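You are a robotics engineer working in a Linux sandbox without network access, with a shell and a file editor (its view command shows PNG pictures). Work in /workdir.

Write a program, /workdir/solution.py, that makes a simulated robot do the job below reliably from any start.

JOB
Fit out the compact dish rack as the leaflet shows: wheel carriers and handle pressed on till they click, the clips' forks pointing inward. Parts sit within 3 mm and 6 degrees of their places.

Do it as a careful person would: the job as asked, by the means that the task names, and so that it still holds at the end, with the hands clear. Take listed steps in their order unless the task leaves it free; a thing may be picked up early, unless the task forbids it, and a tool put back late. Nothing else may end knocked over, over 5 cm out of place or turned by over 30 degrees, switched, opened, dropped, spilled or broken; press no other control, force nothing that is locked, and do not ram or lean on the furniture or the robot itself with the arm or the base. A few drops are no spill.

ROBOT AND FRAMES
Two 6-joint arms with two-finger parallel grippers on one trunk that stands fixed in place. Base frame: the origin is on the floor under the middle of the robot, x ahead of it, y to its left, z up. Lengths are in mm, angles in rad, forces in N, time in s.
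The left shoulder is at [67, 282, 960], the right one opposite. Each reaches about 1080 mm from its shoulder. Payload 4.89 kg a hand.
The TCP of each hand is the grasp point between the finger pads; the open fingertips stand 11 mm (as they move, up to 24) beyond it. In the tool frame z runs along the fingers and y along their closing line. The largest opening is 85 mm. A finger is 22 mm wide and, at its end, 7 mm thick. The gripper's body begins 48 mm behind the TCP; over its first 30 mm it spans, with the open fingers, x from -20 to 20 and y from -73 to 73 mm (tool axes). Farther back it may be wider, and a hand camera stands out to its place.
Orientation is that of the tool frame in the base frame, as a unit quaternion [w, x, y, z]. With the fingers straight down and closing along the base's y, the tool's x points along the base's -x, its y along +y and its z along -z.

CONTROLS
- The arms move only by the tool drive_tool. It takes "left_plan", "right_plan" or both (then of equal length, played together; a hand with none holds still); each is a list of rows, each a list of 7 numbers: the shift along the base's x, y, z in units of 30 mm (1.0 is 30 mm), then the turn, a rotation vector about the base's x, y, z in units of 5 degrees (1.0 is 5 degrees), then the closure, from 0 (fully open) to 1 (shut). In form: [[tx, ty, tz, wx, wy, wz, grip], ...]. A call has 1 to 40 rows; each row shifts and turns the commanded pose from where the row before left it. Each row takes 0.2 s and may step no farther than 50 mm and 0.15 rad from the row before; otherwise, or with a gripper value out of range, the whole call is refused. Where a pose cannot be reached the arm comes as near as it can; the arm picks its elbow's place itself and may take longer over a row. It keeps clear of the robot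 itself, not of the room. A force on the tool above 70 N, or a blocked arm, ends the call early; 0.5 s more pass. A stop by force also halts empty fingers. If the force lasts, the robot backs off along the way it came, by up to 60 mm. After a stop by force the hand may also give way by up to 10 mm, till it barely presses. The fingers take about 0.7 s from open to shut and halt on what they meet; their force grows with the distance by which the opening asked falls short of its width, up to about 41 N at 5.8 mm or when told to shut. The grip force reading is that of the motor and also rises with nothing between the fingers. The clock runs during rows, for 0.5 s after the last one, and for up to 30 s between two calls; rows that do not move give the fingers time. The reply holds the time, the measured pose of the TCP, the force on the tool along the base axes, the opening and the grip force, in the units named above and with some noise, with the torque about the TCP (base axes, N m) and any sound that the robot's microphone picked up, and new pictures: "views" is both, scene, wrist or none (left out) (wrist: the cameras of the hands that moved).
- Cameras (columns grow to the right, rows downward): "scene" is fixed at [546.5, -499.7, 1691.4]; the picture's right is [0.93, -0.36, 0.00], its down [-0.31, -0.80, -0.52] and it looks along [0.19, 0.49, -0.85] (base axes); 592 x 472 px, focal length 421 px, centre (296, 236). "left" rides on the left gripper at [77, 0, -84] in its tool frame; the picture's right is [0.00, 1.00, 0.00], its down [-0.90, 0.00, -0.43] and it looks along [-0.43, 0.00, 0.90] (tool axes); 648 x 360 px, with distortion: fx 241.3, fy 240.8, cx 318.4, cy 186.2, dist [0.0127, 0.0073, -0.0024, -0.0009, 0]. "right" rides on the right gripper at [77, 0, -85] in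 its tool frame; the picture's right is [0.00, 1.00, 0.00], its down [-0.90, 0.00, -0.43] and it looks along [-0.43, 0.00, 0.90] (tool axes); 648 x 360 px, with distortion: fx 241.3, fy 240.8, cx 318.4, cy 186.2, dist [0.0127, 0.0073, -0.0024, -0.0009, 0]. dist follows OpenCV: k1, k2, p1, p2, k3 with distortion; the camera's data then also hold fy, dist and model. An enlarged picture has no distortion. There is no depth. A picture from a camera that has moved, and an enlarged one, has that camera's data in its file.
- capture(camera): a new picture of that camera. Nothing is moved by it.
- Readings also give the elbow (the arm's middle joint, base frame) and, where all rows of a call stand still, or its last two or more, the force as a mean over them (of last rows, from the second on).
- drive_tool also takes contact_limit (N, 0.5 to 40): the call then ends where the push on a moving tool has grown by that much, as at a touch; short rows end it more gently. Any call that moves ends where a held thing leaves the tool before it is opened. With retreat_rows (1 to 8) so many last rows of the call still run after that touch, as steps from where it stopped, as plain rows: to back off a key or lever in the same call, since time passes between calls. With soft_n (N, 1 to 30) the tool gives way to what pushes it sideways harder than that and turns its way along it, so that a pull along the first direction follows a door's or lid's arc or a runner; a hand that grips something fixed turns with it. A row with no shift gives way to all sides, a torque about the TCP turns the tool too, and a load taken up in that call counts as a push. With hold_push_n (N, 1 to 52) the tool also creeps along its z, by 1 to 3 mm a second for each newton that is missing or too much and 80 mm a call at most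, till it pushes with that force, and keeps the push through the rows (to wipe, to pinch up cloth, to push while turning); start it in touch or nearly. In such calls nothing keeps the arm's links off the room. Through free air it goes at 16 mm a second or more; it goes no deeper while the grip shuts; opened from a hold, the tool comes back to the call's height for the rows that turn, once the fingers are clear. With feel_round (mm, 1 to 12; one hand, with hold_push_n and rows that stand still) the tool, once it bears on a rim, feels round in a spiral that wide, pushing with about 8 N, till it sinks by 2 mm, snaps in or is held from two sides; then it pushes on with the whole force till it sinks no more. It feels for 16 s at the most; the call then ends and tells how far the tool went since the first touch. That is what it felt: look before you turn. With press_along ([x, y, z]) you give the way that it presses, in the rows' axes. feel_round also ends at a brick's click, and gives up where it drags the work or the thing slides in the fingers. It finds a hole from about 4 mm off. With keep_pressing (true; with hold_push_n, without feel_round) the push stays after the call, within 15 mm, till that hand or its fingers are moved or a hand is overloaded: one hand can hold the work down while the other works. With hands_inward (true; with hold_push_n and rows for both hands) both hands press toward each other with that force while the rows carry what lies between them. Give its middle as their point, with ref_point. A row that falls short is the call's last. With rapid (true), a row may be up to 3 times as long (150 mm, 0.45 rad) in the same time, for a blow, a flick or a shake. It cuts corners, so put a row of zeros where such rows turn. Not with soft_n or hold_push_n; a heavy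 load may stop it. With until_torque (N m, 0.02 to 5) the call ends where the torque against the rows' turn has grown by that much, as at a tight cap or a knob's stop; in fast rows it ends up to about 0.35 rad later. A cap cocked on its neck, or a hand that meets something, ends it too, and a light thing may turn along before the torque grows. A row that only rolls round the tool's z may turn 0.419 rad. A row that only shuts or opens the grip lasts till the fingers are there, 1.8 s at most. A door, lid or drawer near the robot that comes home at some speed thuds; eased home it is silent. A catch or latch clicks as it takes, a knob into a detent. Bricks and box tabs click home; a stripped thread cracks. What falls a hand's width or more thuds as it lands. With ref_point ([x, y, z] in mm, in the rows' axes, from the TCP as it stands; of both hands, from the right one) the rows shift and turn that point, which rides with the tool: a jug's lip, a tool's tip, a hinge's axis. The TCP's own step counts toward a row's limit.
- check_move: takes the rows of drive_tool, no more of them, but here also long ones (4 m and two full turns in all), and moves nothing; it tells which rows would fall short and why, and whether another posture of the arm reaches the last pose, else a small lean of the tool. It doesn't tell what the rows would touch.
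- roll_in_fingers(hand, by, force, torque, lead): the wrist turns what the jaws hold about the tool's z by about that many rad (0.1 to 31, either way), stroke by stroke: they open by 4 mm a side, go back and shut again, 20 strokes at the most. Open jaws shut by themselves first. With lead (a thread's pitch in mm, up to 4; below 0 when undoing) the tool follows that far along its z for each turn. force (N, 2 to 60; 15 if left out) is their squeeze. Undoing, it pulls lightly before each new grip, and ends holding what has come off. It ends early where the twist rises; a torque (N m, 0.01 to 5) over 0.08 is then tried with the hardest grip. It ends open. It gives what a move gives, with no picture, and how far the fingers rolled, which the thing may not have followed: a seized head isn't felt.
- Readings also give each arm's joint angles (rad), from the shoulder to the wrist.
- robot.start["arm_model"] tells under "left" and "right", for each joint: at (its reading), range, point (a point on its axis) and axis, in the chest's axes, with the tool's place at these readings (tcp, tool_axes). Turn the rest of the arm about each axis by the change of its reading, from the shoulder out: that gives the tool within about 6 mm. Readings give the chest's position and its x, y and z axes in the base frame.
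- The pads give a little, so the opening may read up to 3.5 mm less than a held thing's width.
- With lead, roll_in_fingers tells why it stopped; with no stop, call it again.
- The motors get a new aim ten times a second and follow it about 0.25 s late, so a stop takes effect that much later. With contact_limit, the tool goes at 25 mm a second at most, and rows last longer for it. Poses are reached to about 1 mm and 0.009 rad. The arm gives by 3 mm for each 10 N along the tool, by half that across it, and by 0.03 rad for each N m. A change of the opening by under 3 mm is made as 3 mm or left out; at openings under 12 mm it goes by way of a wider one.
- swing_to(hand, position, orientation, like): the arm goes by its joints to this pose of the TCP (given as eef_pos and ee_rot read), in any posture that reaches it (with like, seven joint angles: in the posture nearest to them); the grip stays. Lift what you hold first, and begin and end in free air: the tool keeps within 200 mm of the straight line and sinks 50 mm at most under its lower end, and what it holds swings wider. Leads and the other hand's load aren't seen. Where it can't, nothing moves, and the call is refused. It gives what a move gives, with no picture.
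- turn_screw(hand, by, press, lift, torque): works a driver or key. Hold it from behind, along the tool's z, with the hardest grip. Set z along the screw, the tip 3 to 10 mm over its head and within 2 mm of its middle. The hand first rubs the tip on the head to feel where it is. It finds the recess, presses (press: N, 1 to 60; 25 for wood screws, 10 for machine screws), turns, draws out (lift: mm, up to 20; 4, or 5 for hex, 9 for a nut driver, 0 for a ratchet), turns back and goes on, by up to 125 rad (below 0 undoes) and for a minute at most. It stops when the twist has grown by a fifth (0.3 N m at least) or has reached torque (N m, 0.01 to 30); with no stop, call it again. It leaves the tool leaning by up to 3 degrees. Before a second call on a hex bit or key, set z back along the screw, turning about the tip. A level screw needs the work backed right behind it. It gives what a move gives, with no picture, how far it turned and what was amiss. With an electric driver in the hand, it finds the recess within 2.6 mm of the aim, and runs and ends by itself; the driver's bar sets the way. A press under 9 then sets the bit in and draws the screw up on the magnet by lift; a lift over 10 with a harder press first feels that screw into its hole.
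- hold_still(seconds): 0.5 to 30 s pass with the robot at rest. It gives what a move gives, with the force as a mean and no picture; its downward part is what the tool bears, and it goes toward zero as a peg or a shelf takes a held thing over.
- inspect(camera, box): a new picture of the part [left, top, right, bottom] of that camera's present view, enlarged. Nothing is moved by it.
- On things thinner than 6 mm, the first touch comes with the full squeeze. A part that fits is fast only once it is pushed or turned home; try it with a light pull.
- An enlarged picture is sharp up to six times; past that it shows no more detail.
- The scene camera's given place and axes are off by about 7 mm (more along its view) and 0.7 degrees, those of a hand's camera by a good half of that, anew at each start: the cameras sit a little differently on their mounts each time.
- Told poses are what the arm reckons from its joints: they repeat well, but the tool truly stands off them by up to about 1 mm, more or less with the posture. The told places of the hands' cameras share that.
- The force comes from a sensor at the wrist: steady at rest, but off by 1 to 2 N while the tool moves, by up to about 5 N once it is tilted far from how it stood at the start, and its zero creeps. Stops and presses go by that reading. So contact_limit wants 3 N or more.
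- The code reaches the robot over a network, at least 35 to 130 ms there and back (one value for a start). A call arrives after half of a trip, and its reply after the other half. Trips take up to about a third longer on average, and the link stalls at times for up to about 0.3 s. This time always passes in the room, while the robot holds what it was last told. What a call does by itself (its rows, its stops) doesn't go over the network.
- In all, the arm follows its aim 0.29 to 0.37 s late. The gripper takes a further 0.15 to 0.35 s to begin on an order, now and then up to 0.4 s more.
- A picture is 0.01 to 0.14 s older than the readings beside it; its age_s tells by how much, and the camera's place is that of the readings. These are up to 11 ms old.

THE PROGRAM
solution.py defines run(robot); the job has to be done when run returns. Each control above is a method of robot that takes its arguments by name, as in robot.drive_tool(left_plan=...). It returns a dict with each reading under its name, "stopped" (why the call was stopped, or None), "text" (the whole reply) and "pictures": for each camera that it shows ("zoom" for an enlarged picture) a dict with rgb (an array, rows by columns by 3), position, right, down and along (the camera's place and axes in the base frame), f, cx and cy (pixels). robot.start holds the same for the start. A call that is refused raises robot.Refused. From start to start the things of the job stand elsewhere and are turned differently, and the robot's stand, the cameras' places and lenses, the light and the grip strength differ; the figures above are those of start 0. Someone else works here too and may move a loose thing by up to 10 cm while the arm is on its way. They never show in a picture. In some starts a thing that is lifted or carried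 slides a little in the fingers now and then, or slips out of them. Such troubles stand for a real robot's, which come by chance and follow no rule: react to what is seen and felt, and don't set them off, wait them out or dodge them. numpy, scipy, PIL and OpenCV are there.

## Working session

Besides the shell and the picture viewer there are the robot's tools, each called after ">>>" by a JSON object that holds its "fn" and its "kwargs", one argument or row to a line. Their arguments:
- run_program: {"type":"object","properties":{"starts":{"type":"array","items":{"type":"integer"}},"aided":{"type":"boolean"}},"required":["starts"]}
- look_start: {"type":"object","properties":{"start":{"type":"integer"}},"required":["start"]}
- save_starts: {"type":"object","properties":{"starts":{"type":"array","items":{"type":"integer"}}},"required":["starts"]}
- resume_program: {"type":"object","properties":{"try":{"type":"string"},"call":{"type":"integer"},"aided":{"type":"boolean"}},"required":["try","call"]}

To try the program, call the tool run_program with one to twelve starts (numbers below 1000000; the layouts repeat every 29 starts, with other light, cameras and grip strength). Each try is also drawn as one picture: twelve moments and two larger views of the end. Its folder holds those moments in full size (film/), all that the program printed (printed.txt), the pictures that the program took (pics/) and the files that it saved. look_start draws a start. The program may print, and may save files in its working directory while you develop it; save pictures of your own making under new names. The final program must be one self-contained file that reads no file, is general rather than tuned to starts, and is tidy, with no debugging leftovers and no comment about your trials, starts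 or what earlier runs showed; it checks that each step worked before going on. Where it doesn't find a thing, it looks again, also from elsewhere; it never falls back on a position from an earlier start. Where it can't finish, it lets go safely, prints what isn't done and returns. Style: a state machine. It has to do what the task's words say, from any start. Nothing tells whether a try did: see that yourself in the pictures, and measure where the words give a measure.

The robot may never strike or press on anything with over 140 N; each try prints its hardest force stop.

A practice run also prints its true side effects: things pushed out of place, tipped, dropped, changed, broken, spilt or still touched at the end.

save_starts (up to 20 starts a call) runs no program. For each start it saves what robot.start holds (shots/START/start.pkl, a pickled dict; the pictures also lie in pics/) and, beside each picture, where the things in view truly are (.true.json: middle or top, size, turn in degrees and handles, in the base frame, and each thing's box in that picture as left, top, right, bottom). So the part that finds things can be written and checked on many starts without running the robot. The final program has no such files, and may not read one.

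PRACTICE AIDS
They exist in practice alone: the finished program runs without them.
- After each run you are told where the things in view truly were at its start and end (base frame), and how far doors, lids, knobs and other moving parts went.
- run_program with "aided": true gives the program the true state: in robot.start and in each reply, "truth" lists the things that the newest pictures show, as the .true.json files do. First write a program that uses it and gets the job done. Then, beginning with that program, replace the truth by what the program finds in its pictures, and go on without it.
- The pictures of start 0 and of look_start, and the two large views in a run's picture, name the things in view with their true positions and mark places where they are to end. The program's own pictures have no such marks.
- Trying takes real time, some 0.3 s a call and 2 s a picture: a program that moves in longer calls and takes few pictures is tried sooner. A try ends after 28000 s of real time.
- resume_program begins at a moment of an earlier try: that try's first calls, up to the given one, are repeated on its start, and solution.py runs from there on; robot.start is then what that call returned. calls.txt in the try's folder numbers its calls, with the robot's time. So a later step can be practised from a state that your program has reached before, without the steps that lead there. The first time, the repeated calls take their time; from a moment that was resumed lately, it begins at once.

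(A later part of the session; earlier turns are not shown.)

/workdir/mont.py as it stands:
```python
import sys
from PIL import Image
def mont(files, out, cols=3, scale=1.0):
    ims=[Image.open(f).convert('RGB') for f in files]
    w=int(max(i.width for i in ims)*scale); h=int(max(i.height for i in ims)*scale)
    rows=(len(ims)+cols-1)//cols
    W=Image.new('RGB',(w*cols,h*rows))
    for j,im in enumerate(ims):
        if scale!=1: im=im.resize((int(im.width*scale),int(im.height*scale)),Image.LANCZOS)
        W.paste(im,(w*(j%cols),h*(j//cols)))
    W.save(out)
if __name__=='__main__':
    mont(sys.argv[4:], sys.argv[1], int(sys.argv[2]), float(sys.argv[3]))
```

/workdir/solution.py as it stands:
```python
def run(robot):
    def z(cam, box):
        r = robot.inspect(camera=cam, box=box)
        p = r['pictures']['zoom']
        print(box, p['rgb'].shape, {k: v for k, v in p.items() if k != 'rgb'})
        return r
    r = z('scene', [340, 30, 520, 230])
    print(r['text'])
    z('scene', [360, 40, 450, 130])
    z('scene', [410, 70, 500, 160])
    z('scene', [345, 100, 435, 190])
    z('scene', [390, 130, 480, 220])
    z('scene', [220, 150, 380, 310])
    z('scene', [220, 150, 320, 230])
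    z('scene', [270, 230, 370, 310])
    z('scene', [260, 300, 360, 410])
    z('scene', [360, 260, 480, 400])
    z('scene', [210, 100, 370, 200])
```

View /workdir/pics/a.png

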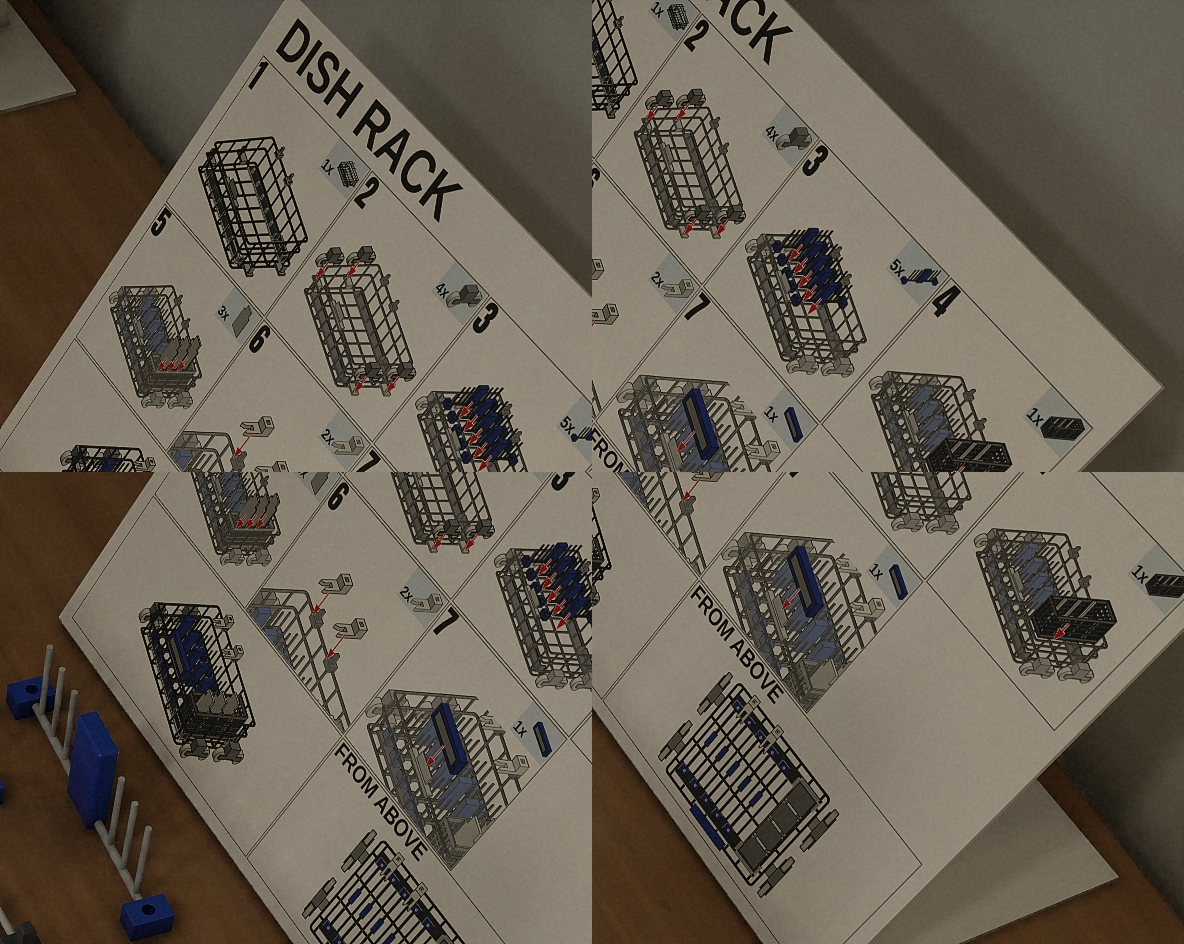

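View /workdir/pics/b.png

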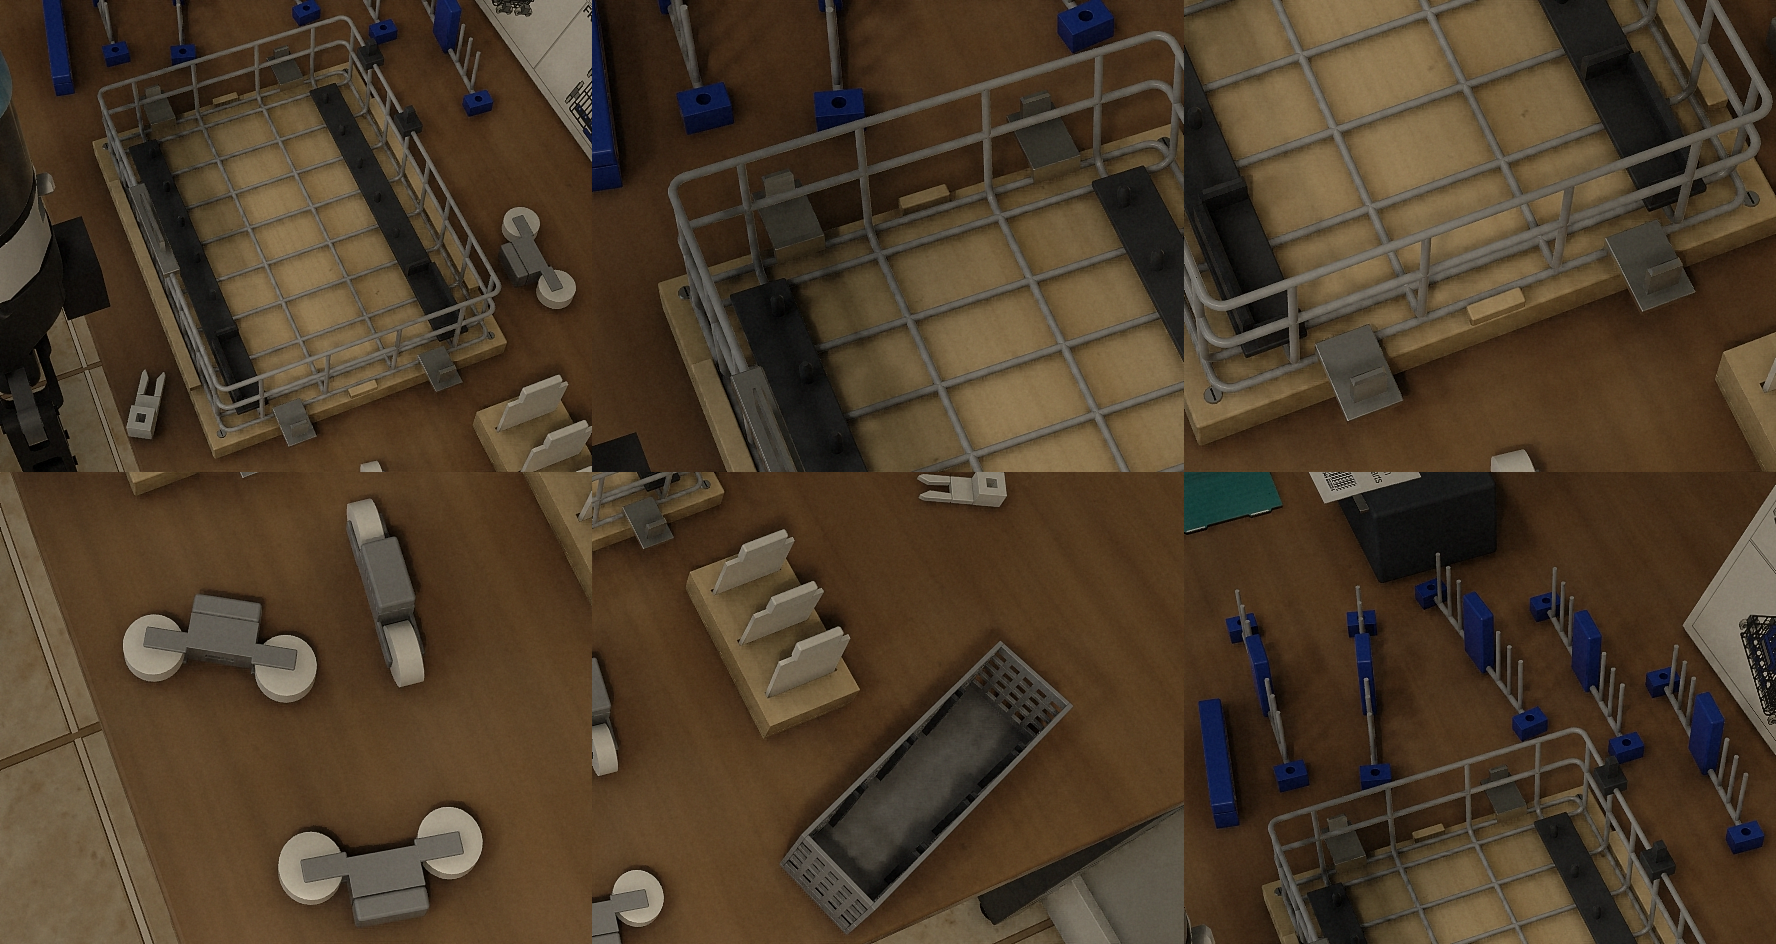

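```bash
cd /workdir; cat > truth.py <<'EOF'
import json,glob
def truth(s):
    T={}
    for c in ('scene','left','right'):
        for t in json.load(open(f'/workdir/shots/{s}/pics/000_{c}.true.json'))['things']:
            T[(t['name'],tuple(t['centre']))]=t
    return list(T.values())
EOF
python3 - <<'EOF'
import sys; sys.path.insert(0,'/workdir')
from truth import *
import collections
keys=set()
for s in range(20):
    T=truth(s)
    by=collections.defaultdict(list)
    for t in T: by[t['name']].append(t); keys|=set(t)
    print('start',s,len(T))
    for n in sorted(by):
        print('   ',n[:8],' '.join('(%d,%d,%d|%d,t%d)'%(*t['centre'],t['yaw'],t['tilt']) for t in by[n]))
print(keys)
EOF
```

```text
start 0 16
    basket d (885,-192,791|0,t2) (885,-232,791|0,t2) (885,-269,791|0,t2)
    narrow c (921,-364,777|109,t0)
    rack han (649,342,754|-101,t0)
    stem gla (609,-54,749|150,t0) (1074,-176,749|-117,t0)
    tine row (704,398,772|-4,t0) (782,368,772|165,t0) (1006,211,772|-3,t0) (882,378,772|7,t0) (955,326,772|179,t0)
    wheel ca (657,-219,750|-121,t90) (690,-354,750|78,t90) (966,-50,750|-2,t90) (748,-226,763|-8,t0)
start 1 16
    basket d (918,-239,791|4,t2) (920,-279,791|4,t2) (923,-316,791|4,t2)
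    narrow c (917,-392,777|-85,t0)
    rack han (708,284,754|-90,t0)
    stem gla (671,-358,749|-161,t0) (725,-427,749|-111,t0)
    tine row (746,308,772|0,t0) (803,349,772|-4,t0) (864,324,772|-1,t0) (909,304,772|0,t0) (1048,313,772|-136,t0)
    wheel ca (671,-237,750|176,t90) (748,-292,763|17,t0) (801,-268,763|-5,t0) (851,-263,763|0,t0)
start 2 16
    basket d (867,-188,791|6,t2) (871,-228,791|6,t2) (874,-265,791|6,t2)
    narrow c (927,-372,777|-107,t0)
    rack han (601,254,749|86,t90)
    stem gla (666,-324,749|-84,t0) (997,-246,749|-118,t0)
    tine row (656,382,772|1,t0) (721,359,772|1,t0) (801,348,772|-2,t0) (860,344,772|7,t0) (1022,392,772|118,t0)
    wheel ca (627,-222,750|35,t90) (744,-245,763|-4,t0) (759,-374,750|-59,t90) (964,19,750|29,t90)
start 3 16
    basket d (885,-92,791|0,t2) (885,-132,791|0,t2) (885,-169,791|0,t2)
    narrow c (842,-268,777|-93,t0)
    rack han (627,484,749|-68,t90)
    stem gla (649,-206,749|-90,t0) (689,-278,749|178,t0)
    tine row (697,457,772|1,t0) (759,460,772|-2,t0) (812,470,772|-6,t0) (865,453,772|2,t0) (993,405,772|-88,t0)
    wheel ca (632,-123,750|135,t90) (975,-134,750|13,t90) (737,-146,763|13,t0) (802,-126,763|-5,t0)
start 4 16
    basket d (883,-205,791|-3,t2) (881,-245,791|-3,t2) (880,-281,791|-3,t2)
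    narrow c (871,-379,777|-88,t0)
    rack han (604,392,749|-84,t90)
    stem gla (635,-322,749|-75,t0) (715,-329,749|-105,t0)
    tine row (687,392,772|-16,t0) (767,356,772|1,t0) (818,366,772|2,t0) (865,353,772|2,t0) (947,286,772|-177,t0)
    wheel ca (670,-218,763|-6,t0) (680,-425,750|-90,t90) (771,-252,750|-64,t90) (601,-219,750|171,t90)
start 5 16
    basket d (934,-139,791|-4,t2) (931,-179,791|-4,t2) (928,-216,791|-4,t2)
    narrow c (880,-326,777|-87,t0)
    rack han (645,362,749|-92,t90)
    stem gla (635,-178,749|-1,t0) (713,-327,749|-107,t0)
    tine row (700,433,772|-2,t0) (761,393,772|-2,t0) (835,415,772|-4,t0) (951,275,772|-169,t0) (1069,439,772|-118,t0)
    wheel ca (696,-217,763|-15,t0) (965,-16,750|47,t90) (758,-179,763|-9,t0) (845,-188,763|-28,t0)
start 6 16
    basket d (877,-193,791|-3,t2) (875,-233,791|-3,t2) (873,-270,791|-3,t2)
    narrow c (903,-373,777|-104,t0)
    rack han (639,325,749|-83,t90)
    stem gla (795,-252,749|170,t0) (614,-386,749|-28,t0)
    tine row (709,359,772|0,t0) (753,353,772|-1,t0) (801,384,772|-1,t0) (987,332,772|4,t0) (873,370,772|4,t0)
    wheel ca (638,-288,750|136,t90) (714,-245,763|-5,t0) (754,-217,763|0,t0) (991,-123,750|-24,t90)
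start 7 16
    basket d (873,-234,791|-1,t2) (872,-274,791|-1,t2) (872,-311,791|-1,t2)
    narrow c (883,-400,777|97,t0)
    rack han (644,313,749|-76,t90)
    stem gla (649,-310,749|-24,t0) (677,-410,749|135,t0)
    tine row (700,321,772|-1,t0) (746,303,772|-3,t0) (965,122,772|-1,t0) (864,312,772|168,t0) (993,312,772|41,t0)
    wheel ca (959,-185,750|-169,t90) (609,-179,750|-178,t90) (737,-300,763|-17,t0) (799,-263,763|2,t0)
start 8 16
    basket d (930,-293,791|-8,t2) (925,-333,791|-8,t2) (919,-369,791|-8,t2)
    narrow c (937,-471,777|-95,t0)
    rack han (631,221,749|101,t90)
    stem gla (784,-328,749|-168,t0) (749,-428,749|30,t0)
    tine row (691,291,772|3,t0) (740,271,772|-1,t0) (840,275,772|3,t0) (964,52,772|168,t0) (1029,274,772|121,t0)
    wheel ca (640,-352,763|4,t0) (708,-329,763|-12,t0) (655,-477,750|-93,t90) (845,-340,763|6,t0)
start 9 16
    basket d (960,-308,791|-6,t2) (956,-348,791|-6,t2) (952,-385,791|-6,t2)
    narrow c (913,-464,777|-90,t0)
    rack han (623,237,754|-81,t0)
    stem gla (658,-456,749|-58,t0) (615,-216,749|160,t0)
    tine row (699,268,772|-5,t0) (752,248,772|3,t0) (810,274,772|0,t0) (884,251,772|0,t0) (1057,323,772|156,t0)
    wheel ca (642,-318,763|12,t0) (750,-454,750|-164,t90) (740,-315,750|18,t90) (937,-180,750|6,t90)
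start 10 16
    basket d (878,-241,791|-2,t2) (877,-281,791|-2,t2) (876,-318,791|-2,t2)
    narrow c (898,-425,777|-95,t0)
    rack han (638,336,754|-95,t0)
    stem gla (727,-361,749|-65,t0) (645,-415,749|-32,t0)
    tine row (704,308,772|2,t0) (761,307,772|-3,t0) (862,315,772|4,t0) (1039,366,772|-11,t0) (945,212,772|-1,t0)
    wheel ca (618,-168,763|7,t0) (636,-289,763|-16,t0) (791,-315,763|-5,t0) (988,-241,750|178,t90)
start 11 16
    basket d (934,-249,791|-2,t2) (933,-289,791|-2,t2) (932,-326,791|-2,t2)
    narrow c (882,-415,777|-88,t0)
    rack han (635,288,754|-80,t0)
    stem gla (632,-190,749|96,t0) (717,-408,749|38,t0)
    tine row (687,323,772|1,t0) (753,333,772|-3,t0) (867,335,772|160,t0) (1040,276,772|114,t0) (963,117,772|-161,t0)
    wheel ca (677,-271,763|-9,t0) (637,-400,750|-3,t90) (743,-268,750|-176,t90) (814,-310,763|8,t0)
start 12 16
    basket d (874,-197,791|5,t2) (877,-236,791|5,t2) (880,-273,791|5,t2)
    narrow c (814,-359,777|93,t0)
    rack han (636,416,749|77,t90)
    stem gla (635,-318,749|-84,t0) (649,-373,749|128,t0)
    tine row (695,383,772|2,t0) (798,350,772|10,t0) (1013,338,772|-45,t0) (881,343,772|15,t0) (978,141,772|170,t0)
    wheel ca (652,-226,763|0,t0) (702,-220,763|0,t0) (769,-214,750|-174,t90) (985,-212,750|171,t90)
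start 13 16
    basket d (874,-189,791|-1,t2) (873,-229,791|-1,t2) (873,-266,791|-1,t2)
    narrow c (865,-358,777|-80,t0)
    rack han (604,120,749|97,t90)
    stem gla (604,-375,749|-165,t0) (717,-378,749|-104,t0)
    tine row (678,381,772|3,t0) (757,394,772|1,t0) (882,384,772|-3,t0) (973,171,772|1,t0) (1011,425,772|164,t0)
    wheel ca (636,-215,750|133,t90) (712,-237,763|8,t0) (1032,-252,750|24,t90) (787,-228,763|-3,t0)
start 14 16
    basket d (886,-198,791|-12,t2) (878,-237,791|-12,t2) (870,-273,791|-12,t2)
    narrow c (904,-357,777|-83,t0)
    rack han (637,334,749|-93,t90)
    stem gla (948,-113,749|-2,t0) (771,-360,749|157,t0)
    tine row (698,382,772|-1,t0) (763,355,772|3,t0) (809,357,772|0,t0) (855,368,772|-4,t0) (915,355,772|0,t0)
    wheel ca (624,-230,763|-2,t0) (700,-261,750|177,t90) (763,-212,763|4,t0) (803,-233,763|-1,t0)
start 15 16
    basket d (935,-242,791|0,t2) (935,-282,791|0,t2) (935,-319,791|0,t2)
    narrow c (871,-429,777|-89,t0)
    rack han (691,326,749|178,t90)
    stem gla (1016,-204,749|98,t0) (684,-446,749|-56,t0)
    tine row (967,297,772|-174,t0) (802,301,772|3,t0) (859,294,772|-6,t0) (913,303,772|3,t0) (1018,72,772|164,t0)
    wheel ca (646,-82,750|38,t90) (733,-273,763|-17,t0) (662,-341,750|1,t90) (828,-260,750|-98,t90)
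start 16 16
    basket d (888,-184,791|5,t2) (891,-224,791|5,t2) (894,-261,791|5,t2)
    narrow c (871,-379,777|-91,t0)
    rack han (634,437,749|-111,t90)
    stem gla (750,-217,749|-26,t0) (724,-391,749|117,t0)
    tine row (697,357,772|1,t0) (757,362,772|0,t0) (810,379,772|-6,t0) (876,380,772|9,t0) (1027,403,772|-132,t0)
    wheel ca (592,-107,750|41,t90) (982,-254,750|-170,t90) (645,-239,750|-57,t90) (988,-69,750|180,t90)
start 17 16
    basket d (883,-101,791|-4,t2) (880,-141,791|-4,t2) (877,-178,791|-4,t2)
    narrow c (886,-260,777|-82,t0)
    rack han (601,347,749|79,t90)
    stem gla (953,11,749|144,t0) (673,-291,749|87,t0)
    tine row (701,481,772|-4,t0) (755,456,772|-5,t0) (811,459,772|-2,t0) (873,467,772|0,t0) (932,475,772|170,t0)
    wheel ca (621,-151,750|-17,t90) (701,-170,763|-10,t0) (999,-135,750|-81,t90) (779,-146,763|-10,t0)
start 18 16
    basket d (903,-291,791|-14,t2) (893,-329,791|-14,t2) (884,-365,791|-14,t2)
    narrow c (805,-467,777|-89,t0)
    rack han (632,273,754|-98,t0)
    stem gla (983,-204,749|108,t0) (668,-447,749|-178,t0)
    tine row (688,291,772|6,t0) (758,255,772|1,t0) (805,266,772|-3,t0) (865,256,772|3,t0) (984,313,772|-53,t0)
    wheel ca (613,-72,750|173,t90) (653,-316,750|-147,t90) (773,-348,750|-62,t90) (967,-48,750|-42,t90)
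start 19 16
    basket d (937,-148,791|-3,t2) (935,-188,791|-3,t2) (933,-224,791|-3,t2)
    narrow c (893,-323,777|-89,t0)
    rack han (688,441,754|-98,t0)
    stem gla (732,-268,749|-99,t0) (697,-330,749|34,t0)
    tine row (808,424,772|10,t0) (749,406,772|178,t0) (1054,370,772|-18,t0) (899,434,772|-12,t0) (978,397,772|-3,t0)
    wheel ca (702,-162,763|-4,t0) (746,-169,763|-3,t0) (824,-184,750|-53,t90) (1039,-162,750|-175,t90)
{'centre', 'tilt', 'name', 'foot_top_z', 'box', 'size', 'yaw'}
```

```bash
cd /workdir; cat > geo.py <<'EOF'
import json, numpy as np, cv2
from PIL import Image
class Cam:
    def __init__(s, d, rgb=None):
        s.p=np.array(d['position'],float); R=np.array([d['right'],d['down'],d['along']],float)
        u,_,vt=np.linalg.svd(R); s.R=u@vt
        s.f=d['f']; s.fy=d.get('fy',d['f']); s.cx=d['cx']; s.cy=d['cy']; s.dist=np.array(d.get('dist',[0]*5),float)
        s.K=np.array([[s.f,0,s.cx],[0,s.fy,s.cy],[0,0,1.]]); s.rgb=rgb
    def ray(s,uv):
        uv=np.array(uv,float).reshape(-1,1,2)
        n=cv2.undistortPoints(uv,s.K,s.dist).reshape(-1,2)
        return np.c_[n,np.ones(len(n))]@s.R
    def onz(s,uv,z):
        d=s.ray(uv); return s.p+d*((z-s.p[2])/d[:,2])[:,None]
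    def proj(s,P):
        P=np.array(P,float).reshape(-1,3)
        return cv2.projectPoints(((P-s.p)@s.R.T).reshape(-1,1,3),np.zeros(3),np.zeros(3),s.K,s.dist)[0].reshape(-1,2)
def load(path):
    return Cam(json.load(open(path+'.json')), np.array(Image.open(path+'.png').convert('RGB')))
EOF
python3 - <<'EOF'
import sys; sys.path.insert(0,'/workdir')
from geo import *
c=load('shots/0/pics/000_scene')
print(c.onz([(345,130),(420,229)],742))
print(c.onz([(232,172),(322,156),(366,262),(272,297)],830))
print(c.onz([(231,198),(371,266),(273,305)],760))
print(c.onz([(575,325),(297,447)],740))
EOF
```

```text
[[1037.55387473  346.49815403  742.        ]
 [1071.68154954  -58.31750537  742.        ]]
[[ 649.90712055  235.91986164  830.        ]
 [ 893.29198869  201.78004721  830.        ]
 [ 861.38644786 -133.35502698  830.        ]
 [ 630.11345179 -137.12781257  830.        ]]
[[ 629.36677986  208.2839059   760.        ]
 [ 893.6009942  -118.16091436  760.        ]
 [ 632.35318717 -127.63535937  760.        ]]
[[1277.43752557 -421.90789887  740.        ]
 [ 577.15797663 -426.07861137  740.        ]]
```

```bash
cd /workdir; cat > dev.py <<'EOF'
import numpy as np
from scipy.spatial.transform import Rotation as Rot
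DOWN=np.array([[-1.,0,0],[0,1,0],[0,0,-1]])
def rz(a): return Rot.from_euler('z',a,degrees=True).as_matrix()
def ry(a): return Rot.from_euler('y',a,degrees=True).as_matrix()
def rx(a): return Rot.from_euler('x',a,degrees=True).as_matrix()
class Dev:
    def __init__(s,robot):
        s.r=robot; s.last=dict(robot.start); s.grip={'left':0.,'right':0.}
    def pose(s,h):
        q=s.last[h+'_ee_rot']; return np.array(s.last[h+'_eef_pos'],float), Rot.from_quat([q[1],q[2],q[3],q[0]]).as_matrix()
    def goto(s,h,p,R=None,grip=None,step=40,hold=1,**kw):
        p0,R0=s.pose(h)
        if R is None: R=R0
        if grip is not None: s.grip[h]=grip
        d=np.array(p,float)-p0; w=Rot.from_matrix(R@R0.T).as_rotvec()
        n=int(max(1,np.ceil(np.linalg.norm(d)/step),np.ceil(np.linalg.norm(w)/0.14)))
        rows=[list(d/n/30)+list(np.degrees(w)/n/5)+[s.grip[h]]]*n+[[0]*6+[s.grip[h]]]*hold
        r=s.r.drive_tool(**{h+'_plan':rows},**kw); s.last.update(r)
        p1,R1=s.pose(h)
        print('goto',h,np.round(p,1),'err',np.round(p1-p,1),np.round(np.degrees(Rot.from_matrix(R1@R.T).as_rotvec()),2),r['stopped'],'F',r.get(h+'_wrist_force'),'w',r.get(h+'_width'),'t',r['time'])
        return r
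    def cam_to(s,h,target,dist,R,**kw):
        """put the hand camera so that it looks at target from dist"""
        c=np.array(target,float)-dist*(R@np.array([-.43,0,.903]))
        return s.goto(h,c-R@np.array([77,0,-84.]),R,**kw)
    def zoom(s,h,box): return s.r.inspect(camera=h,box=[int(b) for b in box])
    def zoom_at(s,h,P,half=54):
        p,R=s.pose(h); c=p+R@np.array([77,0,-84.]); Rc=np.array([[0,1,0],[-.903,0,-.43],[-.43,0,.903]])@R.T
        q=Rc@(np.array(P,float)-c); u=318.4+241.3*q[0]/q[2]; v=186.2+241*q[1]/q[2]
        hh=half*360/648
        u=np.clip(u,half,648-half); v=np.clip(v,hh,360-hh)
        return s.zoom(h,[u-half,v-hh,u+half,v+hh])
EOF
cat > e1.py <<'EOF'
def run(robot):
    import os
    print(os.getcwd(), os.listdir('.'), os.path.exists('/workdir/dev.py'))
    D=Dev(robot)
    r=D.goto('right',[500,-400,1100],DOWN)
    print(r['text'])
    R=ry(-35)@DOWN
    r=D.cam_to('left',[1110,145,880],330,rz(5)@R,views='wrist')
    print(r['text'])
    for v in (40,120,200):
        for u in (150,260,370):
            D.zoom('left',[u,v,u+140,v+90])
EOF
cat dev.py e1.py > solution.py
```

```text
(no output)
```

>>> {"fn": "run_program", "kwargs": {
  "starts": [0],
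  "aided": true
}}

```text
start 0: the program ran to its end; ended at 6 s after 11 calls; force stops 0; side effects: none; picture: runs/004_start0/film.png
truly, at the start (base frame, mm): tine row middle [704.0, 398.0, 772.0], turned -4.0 degrees; tine row middle [782.0, 368.0, 772.0], turned 165.0 degrees; tine row middle [1006.0, 211.0, 772.0], turned -3.0 degrees; tine row middle [882.0, 378.0, 772.0], turned 7.0 degrees; tine row middle [955.0, 326.0, 772.0], turned 179.0 degrees; narrow cutlery basket middle [921.0, -364.0, 777.0], turned 109.0 degrees; basket divider middle [885.0, -192.0, 791.0], turned 0.0 degrees; basket divider middle [885.0, -232.0, 791.0], turned 0.0 degrees; basket divider middle [885.0, -269.0, 791.0], turned 0.0 degrees; stem glass clip middle [609.0, -54.0, 749.0], turned 150.0 degrees; stem glass clip middle [1074.0, -176.0, 749.0], turned -117.0 degrees; wheel carrier middle [657.0, -219.0, 750.0], turned -121.0 degrees; wheel carrier middle [690.0, -354.0, 750.0], turned 78.0 degrees; wheel carrier middle [966.0, -50.0, 750.0], turned -2.0 degrees; wheel carrier middle [748.0, -226.0, 763.0], turned -8.0 degrees; rack handle middle [649.0, 342.0, 754.0], turned -101.0 degrees
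truly, at the end (base frame, mm): tine row middle [704.0, 398.0, 772.0], turned -4.0 degrees; tine row middle [782.0, 368.0, 772.0], turned 165.0 degrees; tine row middle [1006.0, 211.0, 772.0], turned -3.0 degrees; tine row middle [882.0, 378.0, 772.0], turned 7.0 degrees; tine row middle [955.0, 326.0, 772.0], turned 179.0 degrees; narrow cutlery basket middle [921.0, -364.0, 777.0], turned 109.0 degrees; basket divider middle [885.0, -192.0, 791.0], turned 0.0 degrees; basket divider middle [885.0, -232.0, 791.0], turned 0.0 degrees; basket divider middle [885.0, -269.0, 791.0], turned 0.0 degrees; stem glass clip middle [609.0, -54.0, 749.0], turned 150.0 degrees; stem glass clip middle [1074.0, -176.0, 749.0], turned -117.0 degrees; wheel carrier middle [657.0, -219.0, 750.0], turned -121.0 degrees; wheel carrier middle [690.0, -354.0, 750.0], turned 78.0 degrees; wheel carrier middle [966.0, -50.0, 750.0], turned -2.0 degrees; wheel carrier middle [748.0, -226.0, 763.0], turned -8.0 degrees; rack handle middle [649.0, 342.0, 754.0], turned -101.0 degrees
/workdir/runs/004_start0 ['.link', 'solution.py', 'printed.txt', 'pics'] True
goto right [ 500 -400 1100] err [ 0.4 -0.1 -0.6] [ 0.11 -0.11 -0.11] None F [0.1, 0.3, -0.2] w 85.2 t 2.1
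time: 2.1
left_eef_pos: [595.5, 314.1, 1033.4]
left_ee_rot: [0.0, 0.0, 1.0, 0.0]
left_wrist_force: [-0.4, -0.1, -0.1]
left_moment: [0.01, -0.05, 0.01]
left_width: 85.2
left_gripper_force: 0.1
left_joint angles: [-0.052, 0.122, 0.0, 1.724, 1.847, 1.571, -0.054]
left_elbow: [112.0, 416.0, 1382.1]
right_eef_pos: [500.4, -400.1, 1099.4]
right_ee_rot: [0.001, 0.001, 1.0, 0.001]
right_wrist_force: [0.1, 0.3, -0.2]
right_moment: [-0.02, 0.01, 0.0]
right_width: 85.2
right_gripper_force: 0.0
right_joint angles: [-0.265, -0.168, 0.0, 1.834, 1.669, 1.569, -0.264]
right_elbow: [-7.0, -395.1, 1378.9]
right joints allow a turn about the tool's z of: [3.316, -2.793]
chest position: [-0.0, 0.1, 960.1]
chest axes: [[1.0, -0.0001, 0.0], [0.0001, 1.0, 0.0], [0.0, 0.0, 1.0]]
goto left [ 934.8  129.7 1018.1] err [-0.3  0.4  0.2] [-0.07  0.05 -0.21] None F [1.1, 0.2, 0.1] w 85.2 t 5.0
time: 5.0
left_eef_pos: [934.5, 130.1, 1018.3]
left_ee_rot: [0.3, -0.04, 0.953, 0.012]
left_wrist_force: [1.1, 0.2, 0.1]
left_moment: [-0.04, 0.17, -0.02]
left_width: 85.2
left_gripper_force: 0.0
left_joint angles: [0.22, 0.843, 0.0, 0.937, 2.368, 1.742, 0.253]
left_elbow: [368.0, 344.0, 1243.2]
right_eef_pos: [500.2, -399.7, 1099.9]
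right_ee_rot: [0.002, 0.001, 1.0, 0.0]
right_wrist_force: [-0.4, 0.1, 0.0]
right_moment: [0.0, -0.05, 0.01]
right_width: 85.2
right_gripper_force: 0.0
right_joint angles: [-0.264, -0.168, 0.0, 1.834, 1.669, 1.571, -0.262]
right_elbow: [-7.0, -395.1, 1378.9]
left joints allow a turn about the tool's z of: [3.316, -2.793]
chest position: [-0.0, 0.1, 960.1]
chest axes: [[1.0, -0.0001, 0.0], [0.0001, 1.0, -0.0001], [0.0, 0.0001, 1.0]]
```

```bash
cd /workdir; ls runs/004_start0/pics; python3 mont.py pics/a.png 3 1 runs/004_start0/pics/*_zoom.png; cat runs/004_start0/pics/003_zoom.json
```

```text
000_left.json
000_left.png
000_right.json
000_right.png
000_scene.json
000_scene.png
002_left.json
002_left.png
003_zoom.json
003_zoom.png
005_zoom.json
005_zoom.png
006_zoom.json
006_zoom.png
007_zoom.json
007_zoom.png
008_zoom.json
008_zoom.png
009_zoom.json
009_zoom.png
010_zoom.json
010_zoom.png
011_zoom.json
011_zoom.png
012_zoom.json
012_zoom.png
{"position": [822.9, 119.9, 1043.3], "right": [-0.0838, 0.9965, -0.0019], "down": [0.4911, 0.0429, 0.87], "along": [0.867, 0.0721, -0.493], "f": 967.2, "cx": 713.7, "cy": 581.2, "age_s": 0.033}
```

View /workdir/pics/a.png

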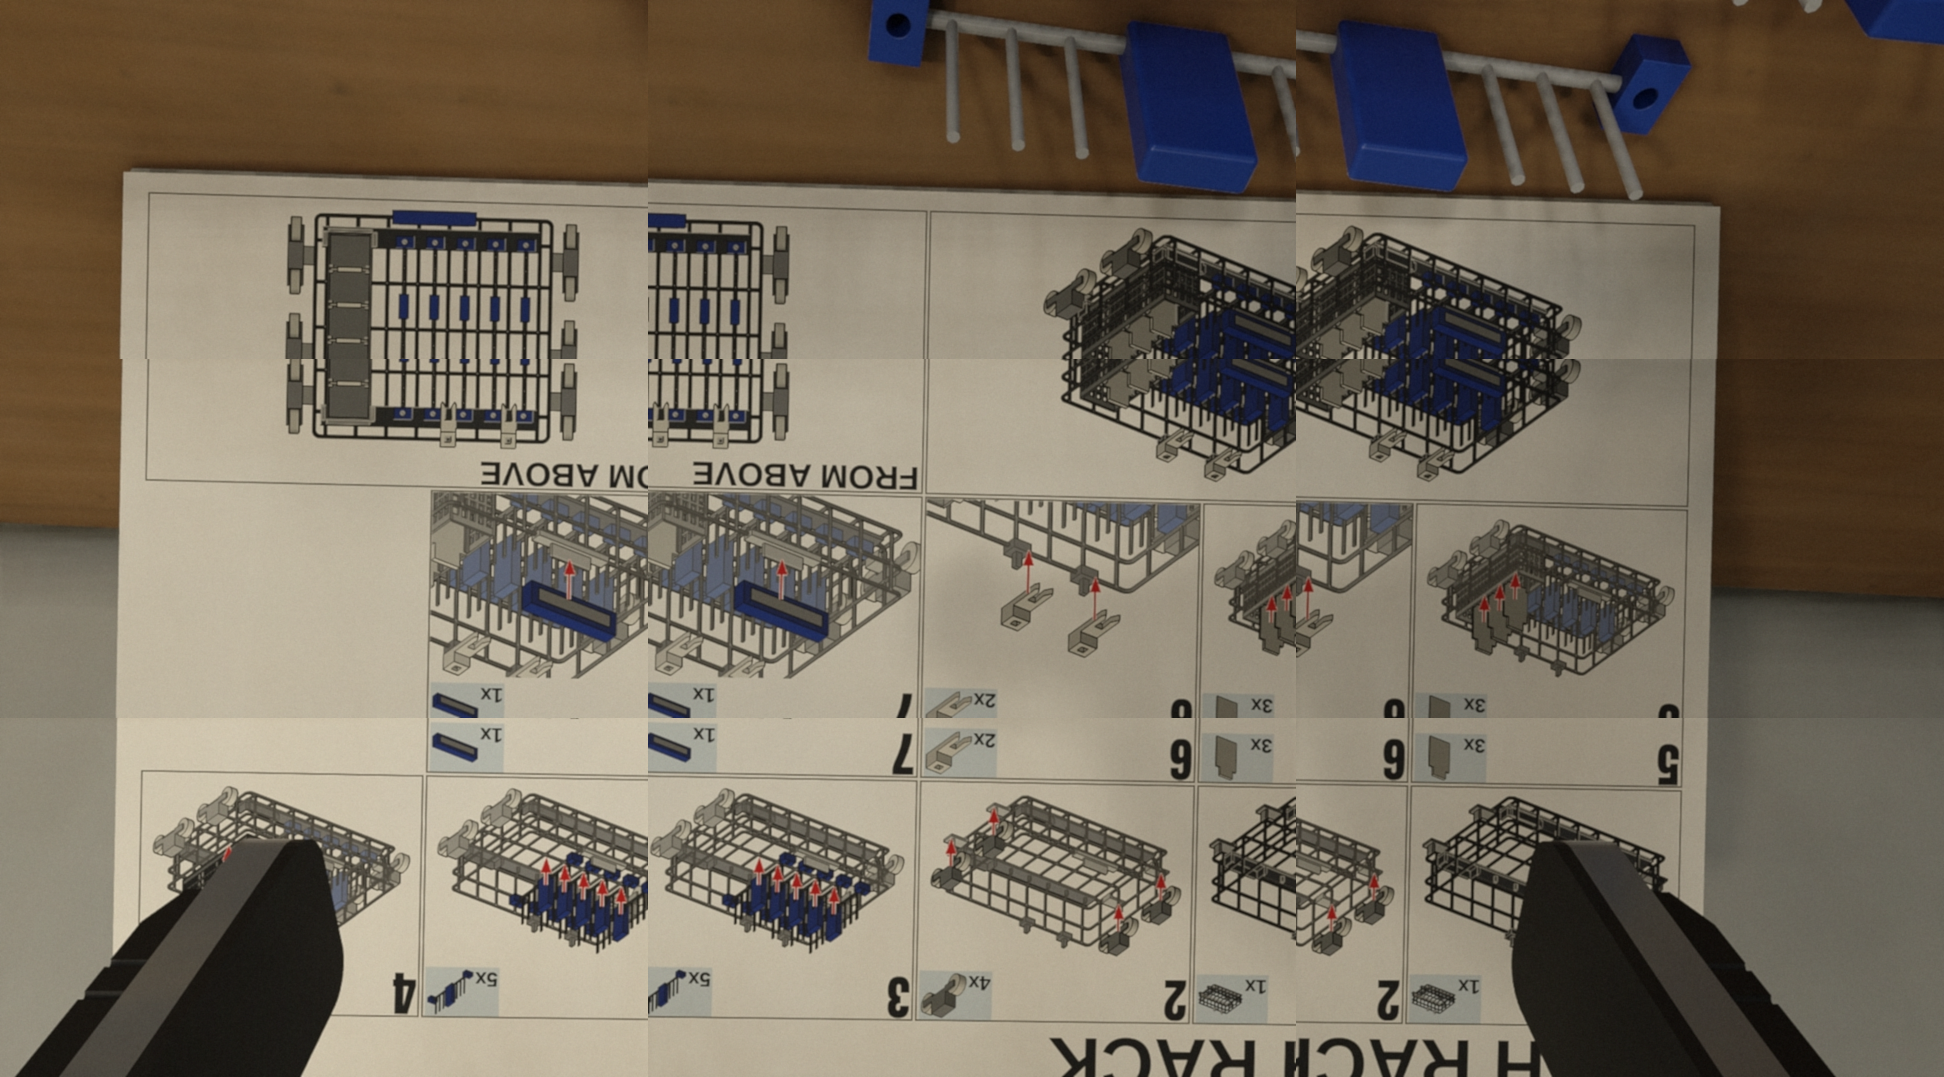

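```bash
cd /workdir; cat > e1.py <<'EOF'
def run(robot):
    D=Dev(robot)
    r=D.goto('right',[500,-400,1100],DOWN)
    R=ry(-35)@DOWN
    r=D.cam_to('left',[1110,145,880],330,rz(5)@R,views='wrist')
    for (u,v,h) in [(232,120,54),(385,120,54),(270,190,40),(330,190,40),(330,250,40),(270,250,40),(385,190,40)]:
        D.zoom('left',[u-h,v-h*.555,u+h,v+h*.555])
    D.goto('left',[600,400,1100],DOWN)
    # wheel carriers
    for P in ([748,-226,765],[690,-354,750],[657,-219,750]):
        for R in (ry(25)@DOWN, DOWN, rz(70)@DOWN, rz(-70)@DOWN):
            D.cam_to('right',P,260,R)
            D.zoom_at('right',P,70)
EOF
cat dev.py e1.py > solution.py
```

```text
(no output)
```

>>> {"fn": "run_program", "kwargs": {
  "starts": [0],
  "aided": true
}}

```text
start 0: the program ran to its end; ended at 46 s after 34 calls; force stops 0; side effects: none; picture: runs/005_start0/film.png
truly, at the start (base frame, mm): tine row middle [704.0, 398.0, 772.0], turned -4.0 degrees; tine row middle [782.0, 368.0, 772.0], turned 165.0 degrees; tine row middle [1006.0, 211.0, 772.0], turned -3.0 degrees; tine row middle [882.0, 378.0, 772.0], turned 7.0 degrees; tine row middle [955.0, 326.0, 772.0], turned 179.0 degrees; narrow cutlery basket middle [921.0, -364.0, 777.0], turned 109.0 degrees; basket divider middle [885.0, -192.0, 791.0], turned 0.0 degrees; basket divider middle [885.0, -232.0, 791.0], turned 0.0 degrees; basket divider middle [885.0, -269.0, 791.0], turned 0.0 degrees; stem glass clip middle [609.0, -54.0, 749.0], turned 150.0 degrees; stem glass clip middle [1074.0, -176.0, 749.0], turned -117.0 degrees; wheel carrier middle [657.0, -219.0, 750.0], turned -121.0 degrees; wheel carrier middle [690.0, -354.0, 750.0], turned 78.0 degrees; wheel carrier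 middle [966.0, -50.0, 750.0], turned -2.0 degrees; wheel carrier middle [748.0, -226.0, 763.0], turned -8.0 degrees; rack handle middle [649.0, 342.0, 754.0], turned -101.0 degrees
truly, at the end (base frame, mm): tine row middle [704.0, 398.0, 772.0], turned -4.0 degrees; tine row middle [782.0, 368.0, 772.0], turned 165.0 degrees; tine row middle [1006.0, 211.0, 772.0], turned -3.0 degrees; tine row middle [882.0, 378.0, 772.0], turned 7.0 degrees; tine row middle [955.0, 326.0, 772.0], turned 179.0 degrees; narrow cutlery basket middle [921.0, -364.0, 777.0], turned 109.0 degrees; basket divider middle [885.0, -192.0, 791.0], turned 0.0 degrees; basket divider middle [885.0, -232.0, 791.0], turned 0.0 degrees; basket divider middle [885.0, -269.0, 791.0], turned 0.0 degrees; stem glass clip middle [609.0, -54.0, 749.0], turned 150.0 degrees; stem glass clip middle [1074.0, -176.0, 749.0], turned -117.0 degrees; wheel carrier middle [657.0, -219.0, 750.0], turned -121.0 degrees; wheel carrier middle [690.0, -354.0, 750.0], turned 78.0 degrees; wheel carrier middle [966.0, -50.0, 750.0], turned -2.0 degrees; wheel carrier middle [748.0, -226.0, 763.0], turned -8.0 degrees; rack handle middle [649.0, 342.0, 754.0], turned -101.0 degrees
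goto right [ 500 -400 1100] err [0.2 0.2 0. ] [ 0.11 -0.23 -0.11] None F [0.3, 0.2, 0.0] w 85.2 t 2.1
goto left [ 934.8  129.7 1018.1] err [-0.3  0.8 -0.1] [-0.24 -0.07 -0.03] None F [0.9, 0.3, 0.1] w 85.2 t 5.0
goto left [ 600  400 1100] err [ 0.3 -0.3  0.5] [ 0.   -0.23 -0.23] None F [0.1, -0.2, -0.3] w 85.2 t 8.8
goto right [ 780.2 -226.   916.4] err [0.3 0.3 0.1] [-0.11  0.18  0.02] None F [-1.4, -2.0, 0.0] w 85.2 t 11.7
goto right [ 713.2 -226.   915.8] err [ 0.1 -0.5  0.4] [-0.11 -0.23  0.11] None F [0.0, -0.1, 0.0] w 85.2 t 13.7
goto right [ 736.1 -258.7  915.8] err [-0.4  0.8  0.3] [ 0.16 -0.03  0.05] None F [0.2, -0.1, -0.4] w 85.2 t 16.5
goto right [ 736.1 -193.3  915.8] err [-0.7 -0.5  0.3] [ 0.25 -0.04  0.11] None F [0.4, -0.3, 0.2] w 85.2 t 21.2
goto right [ 722.2 -354.   901.4] err [ 0.7  0.3 -0.2] [-0.05 -0.04 -0.22] None F [-1.4, -1.0, -0.4] w 85.2 t 24.2
goto right [ 655.2 -354.   900.8] err [0.3 0.  0.1] [0.11 0.   0.46] None F [0.4, 0.0, -0.4] w 85.2 t 26.0
goto right [ 678.1 -386.7  900.8] err [-0.8  0.1 -0.5] [-0.09 -0.07 -0.36] None F [-0.3, 0.6, -0.3] w 85.2 t 28.8
goto right [ 678.1 -321.3  900.8] err [-0.6 -0.3 -0.1] [-0.07 -0.09  0.36] None F [0.4, -0.5, -0.3] w 85.2 t 33.4
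goto right [ 689.2 -219.   901.4] err [-0.1  0.6  0.9] [-0.27 -0.04 -0.17] None F [-0.8, -1.3, -0.5] w 85.2 t 36.4
goto right [ 622.2 -219.   900.8] err [ 0.6 -0.4 -0.4] [0.   0.34 0.11] None F [0.1, 0.5, 0.3] w 85.2 t 38.2
goto right [ 645.1 -251.7  900.8] err [ 0.2  0.6 -0.5] [0.38 0.26 0.05] None F [-0.3, 0.0, -0.1] w 85.2 t 41.0
goto right [ 645.1 -186.3  900.8] err [ 0.  -0.  -0.8] [-0.15  0.38 -0.21] None F [-0.1, -0.3, 0.2] w 85.2 t 45.6
```

```bash
cd /workdir; ls runs/005_start0/pics/*zoom.png | tr '\n' ' '; python3 - <<'EOF'
from PIL import Image
import glob
f=sorted(glob.glob('runs/005_start0/pics/*zoom.png'))
W=Image.new('RGB',(648*3,720))
for j,k in enumerate([0,1,2,3,4,6]):
    W.paste(Image.open(f[k]).rotate(180),(648*(j%3),360*(j//3)))
W.save('pics/a.png')
from mont import mont
mont(f[7:],'pics/b.png',4,0.75)
EOF
```

```text
runs/005_start0/pics/003_zoom.png runs/005_start0/pics/005_zoom.png runs/005_start0/pics/006_zoom.png runs/005_start0/pics/007_zoom.png runs/005_start0/pics/008_zoom.png runs/005_start0/pics/009_zoom.png runs/005_start0/pics/010_zoom.png runs/005_start0/pics/014_zoom.png runs/005_start0/pics/016_zoom.png runs/005_start0/pics/018_zoom.png runs/005_start0/pics/021_zoom.png runs/005_start0/pics/023_zoom.png runs/005_start0/pics/025_zoom.png runs/005_start0/pics/028_zoom.png runs/005_start0/pics/030_zoom.png runs/005_start0/pics/033_zoom.png runs/005_start0/pics/035_zoom.png runs/005_start0/pics/037_zoom.png runs/005_start0/pics/040_zoom.png 
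```

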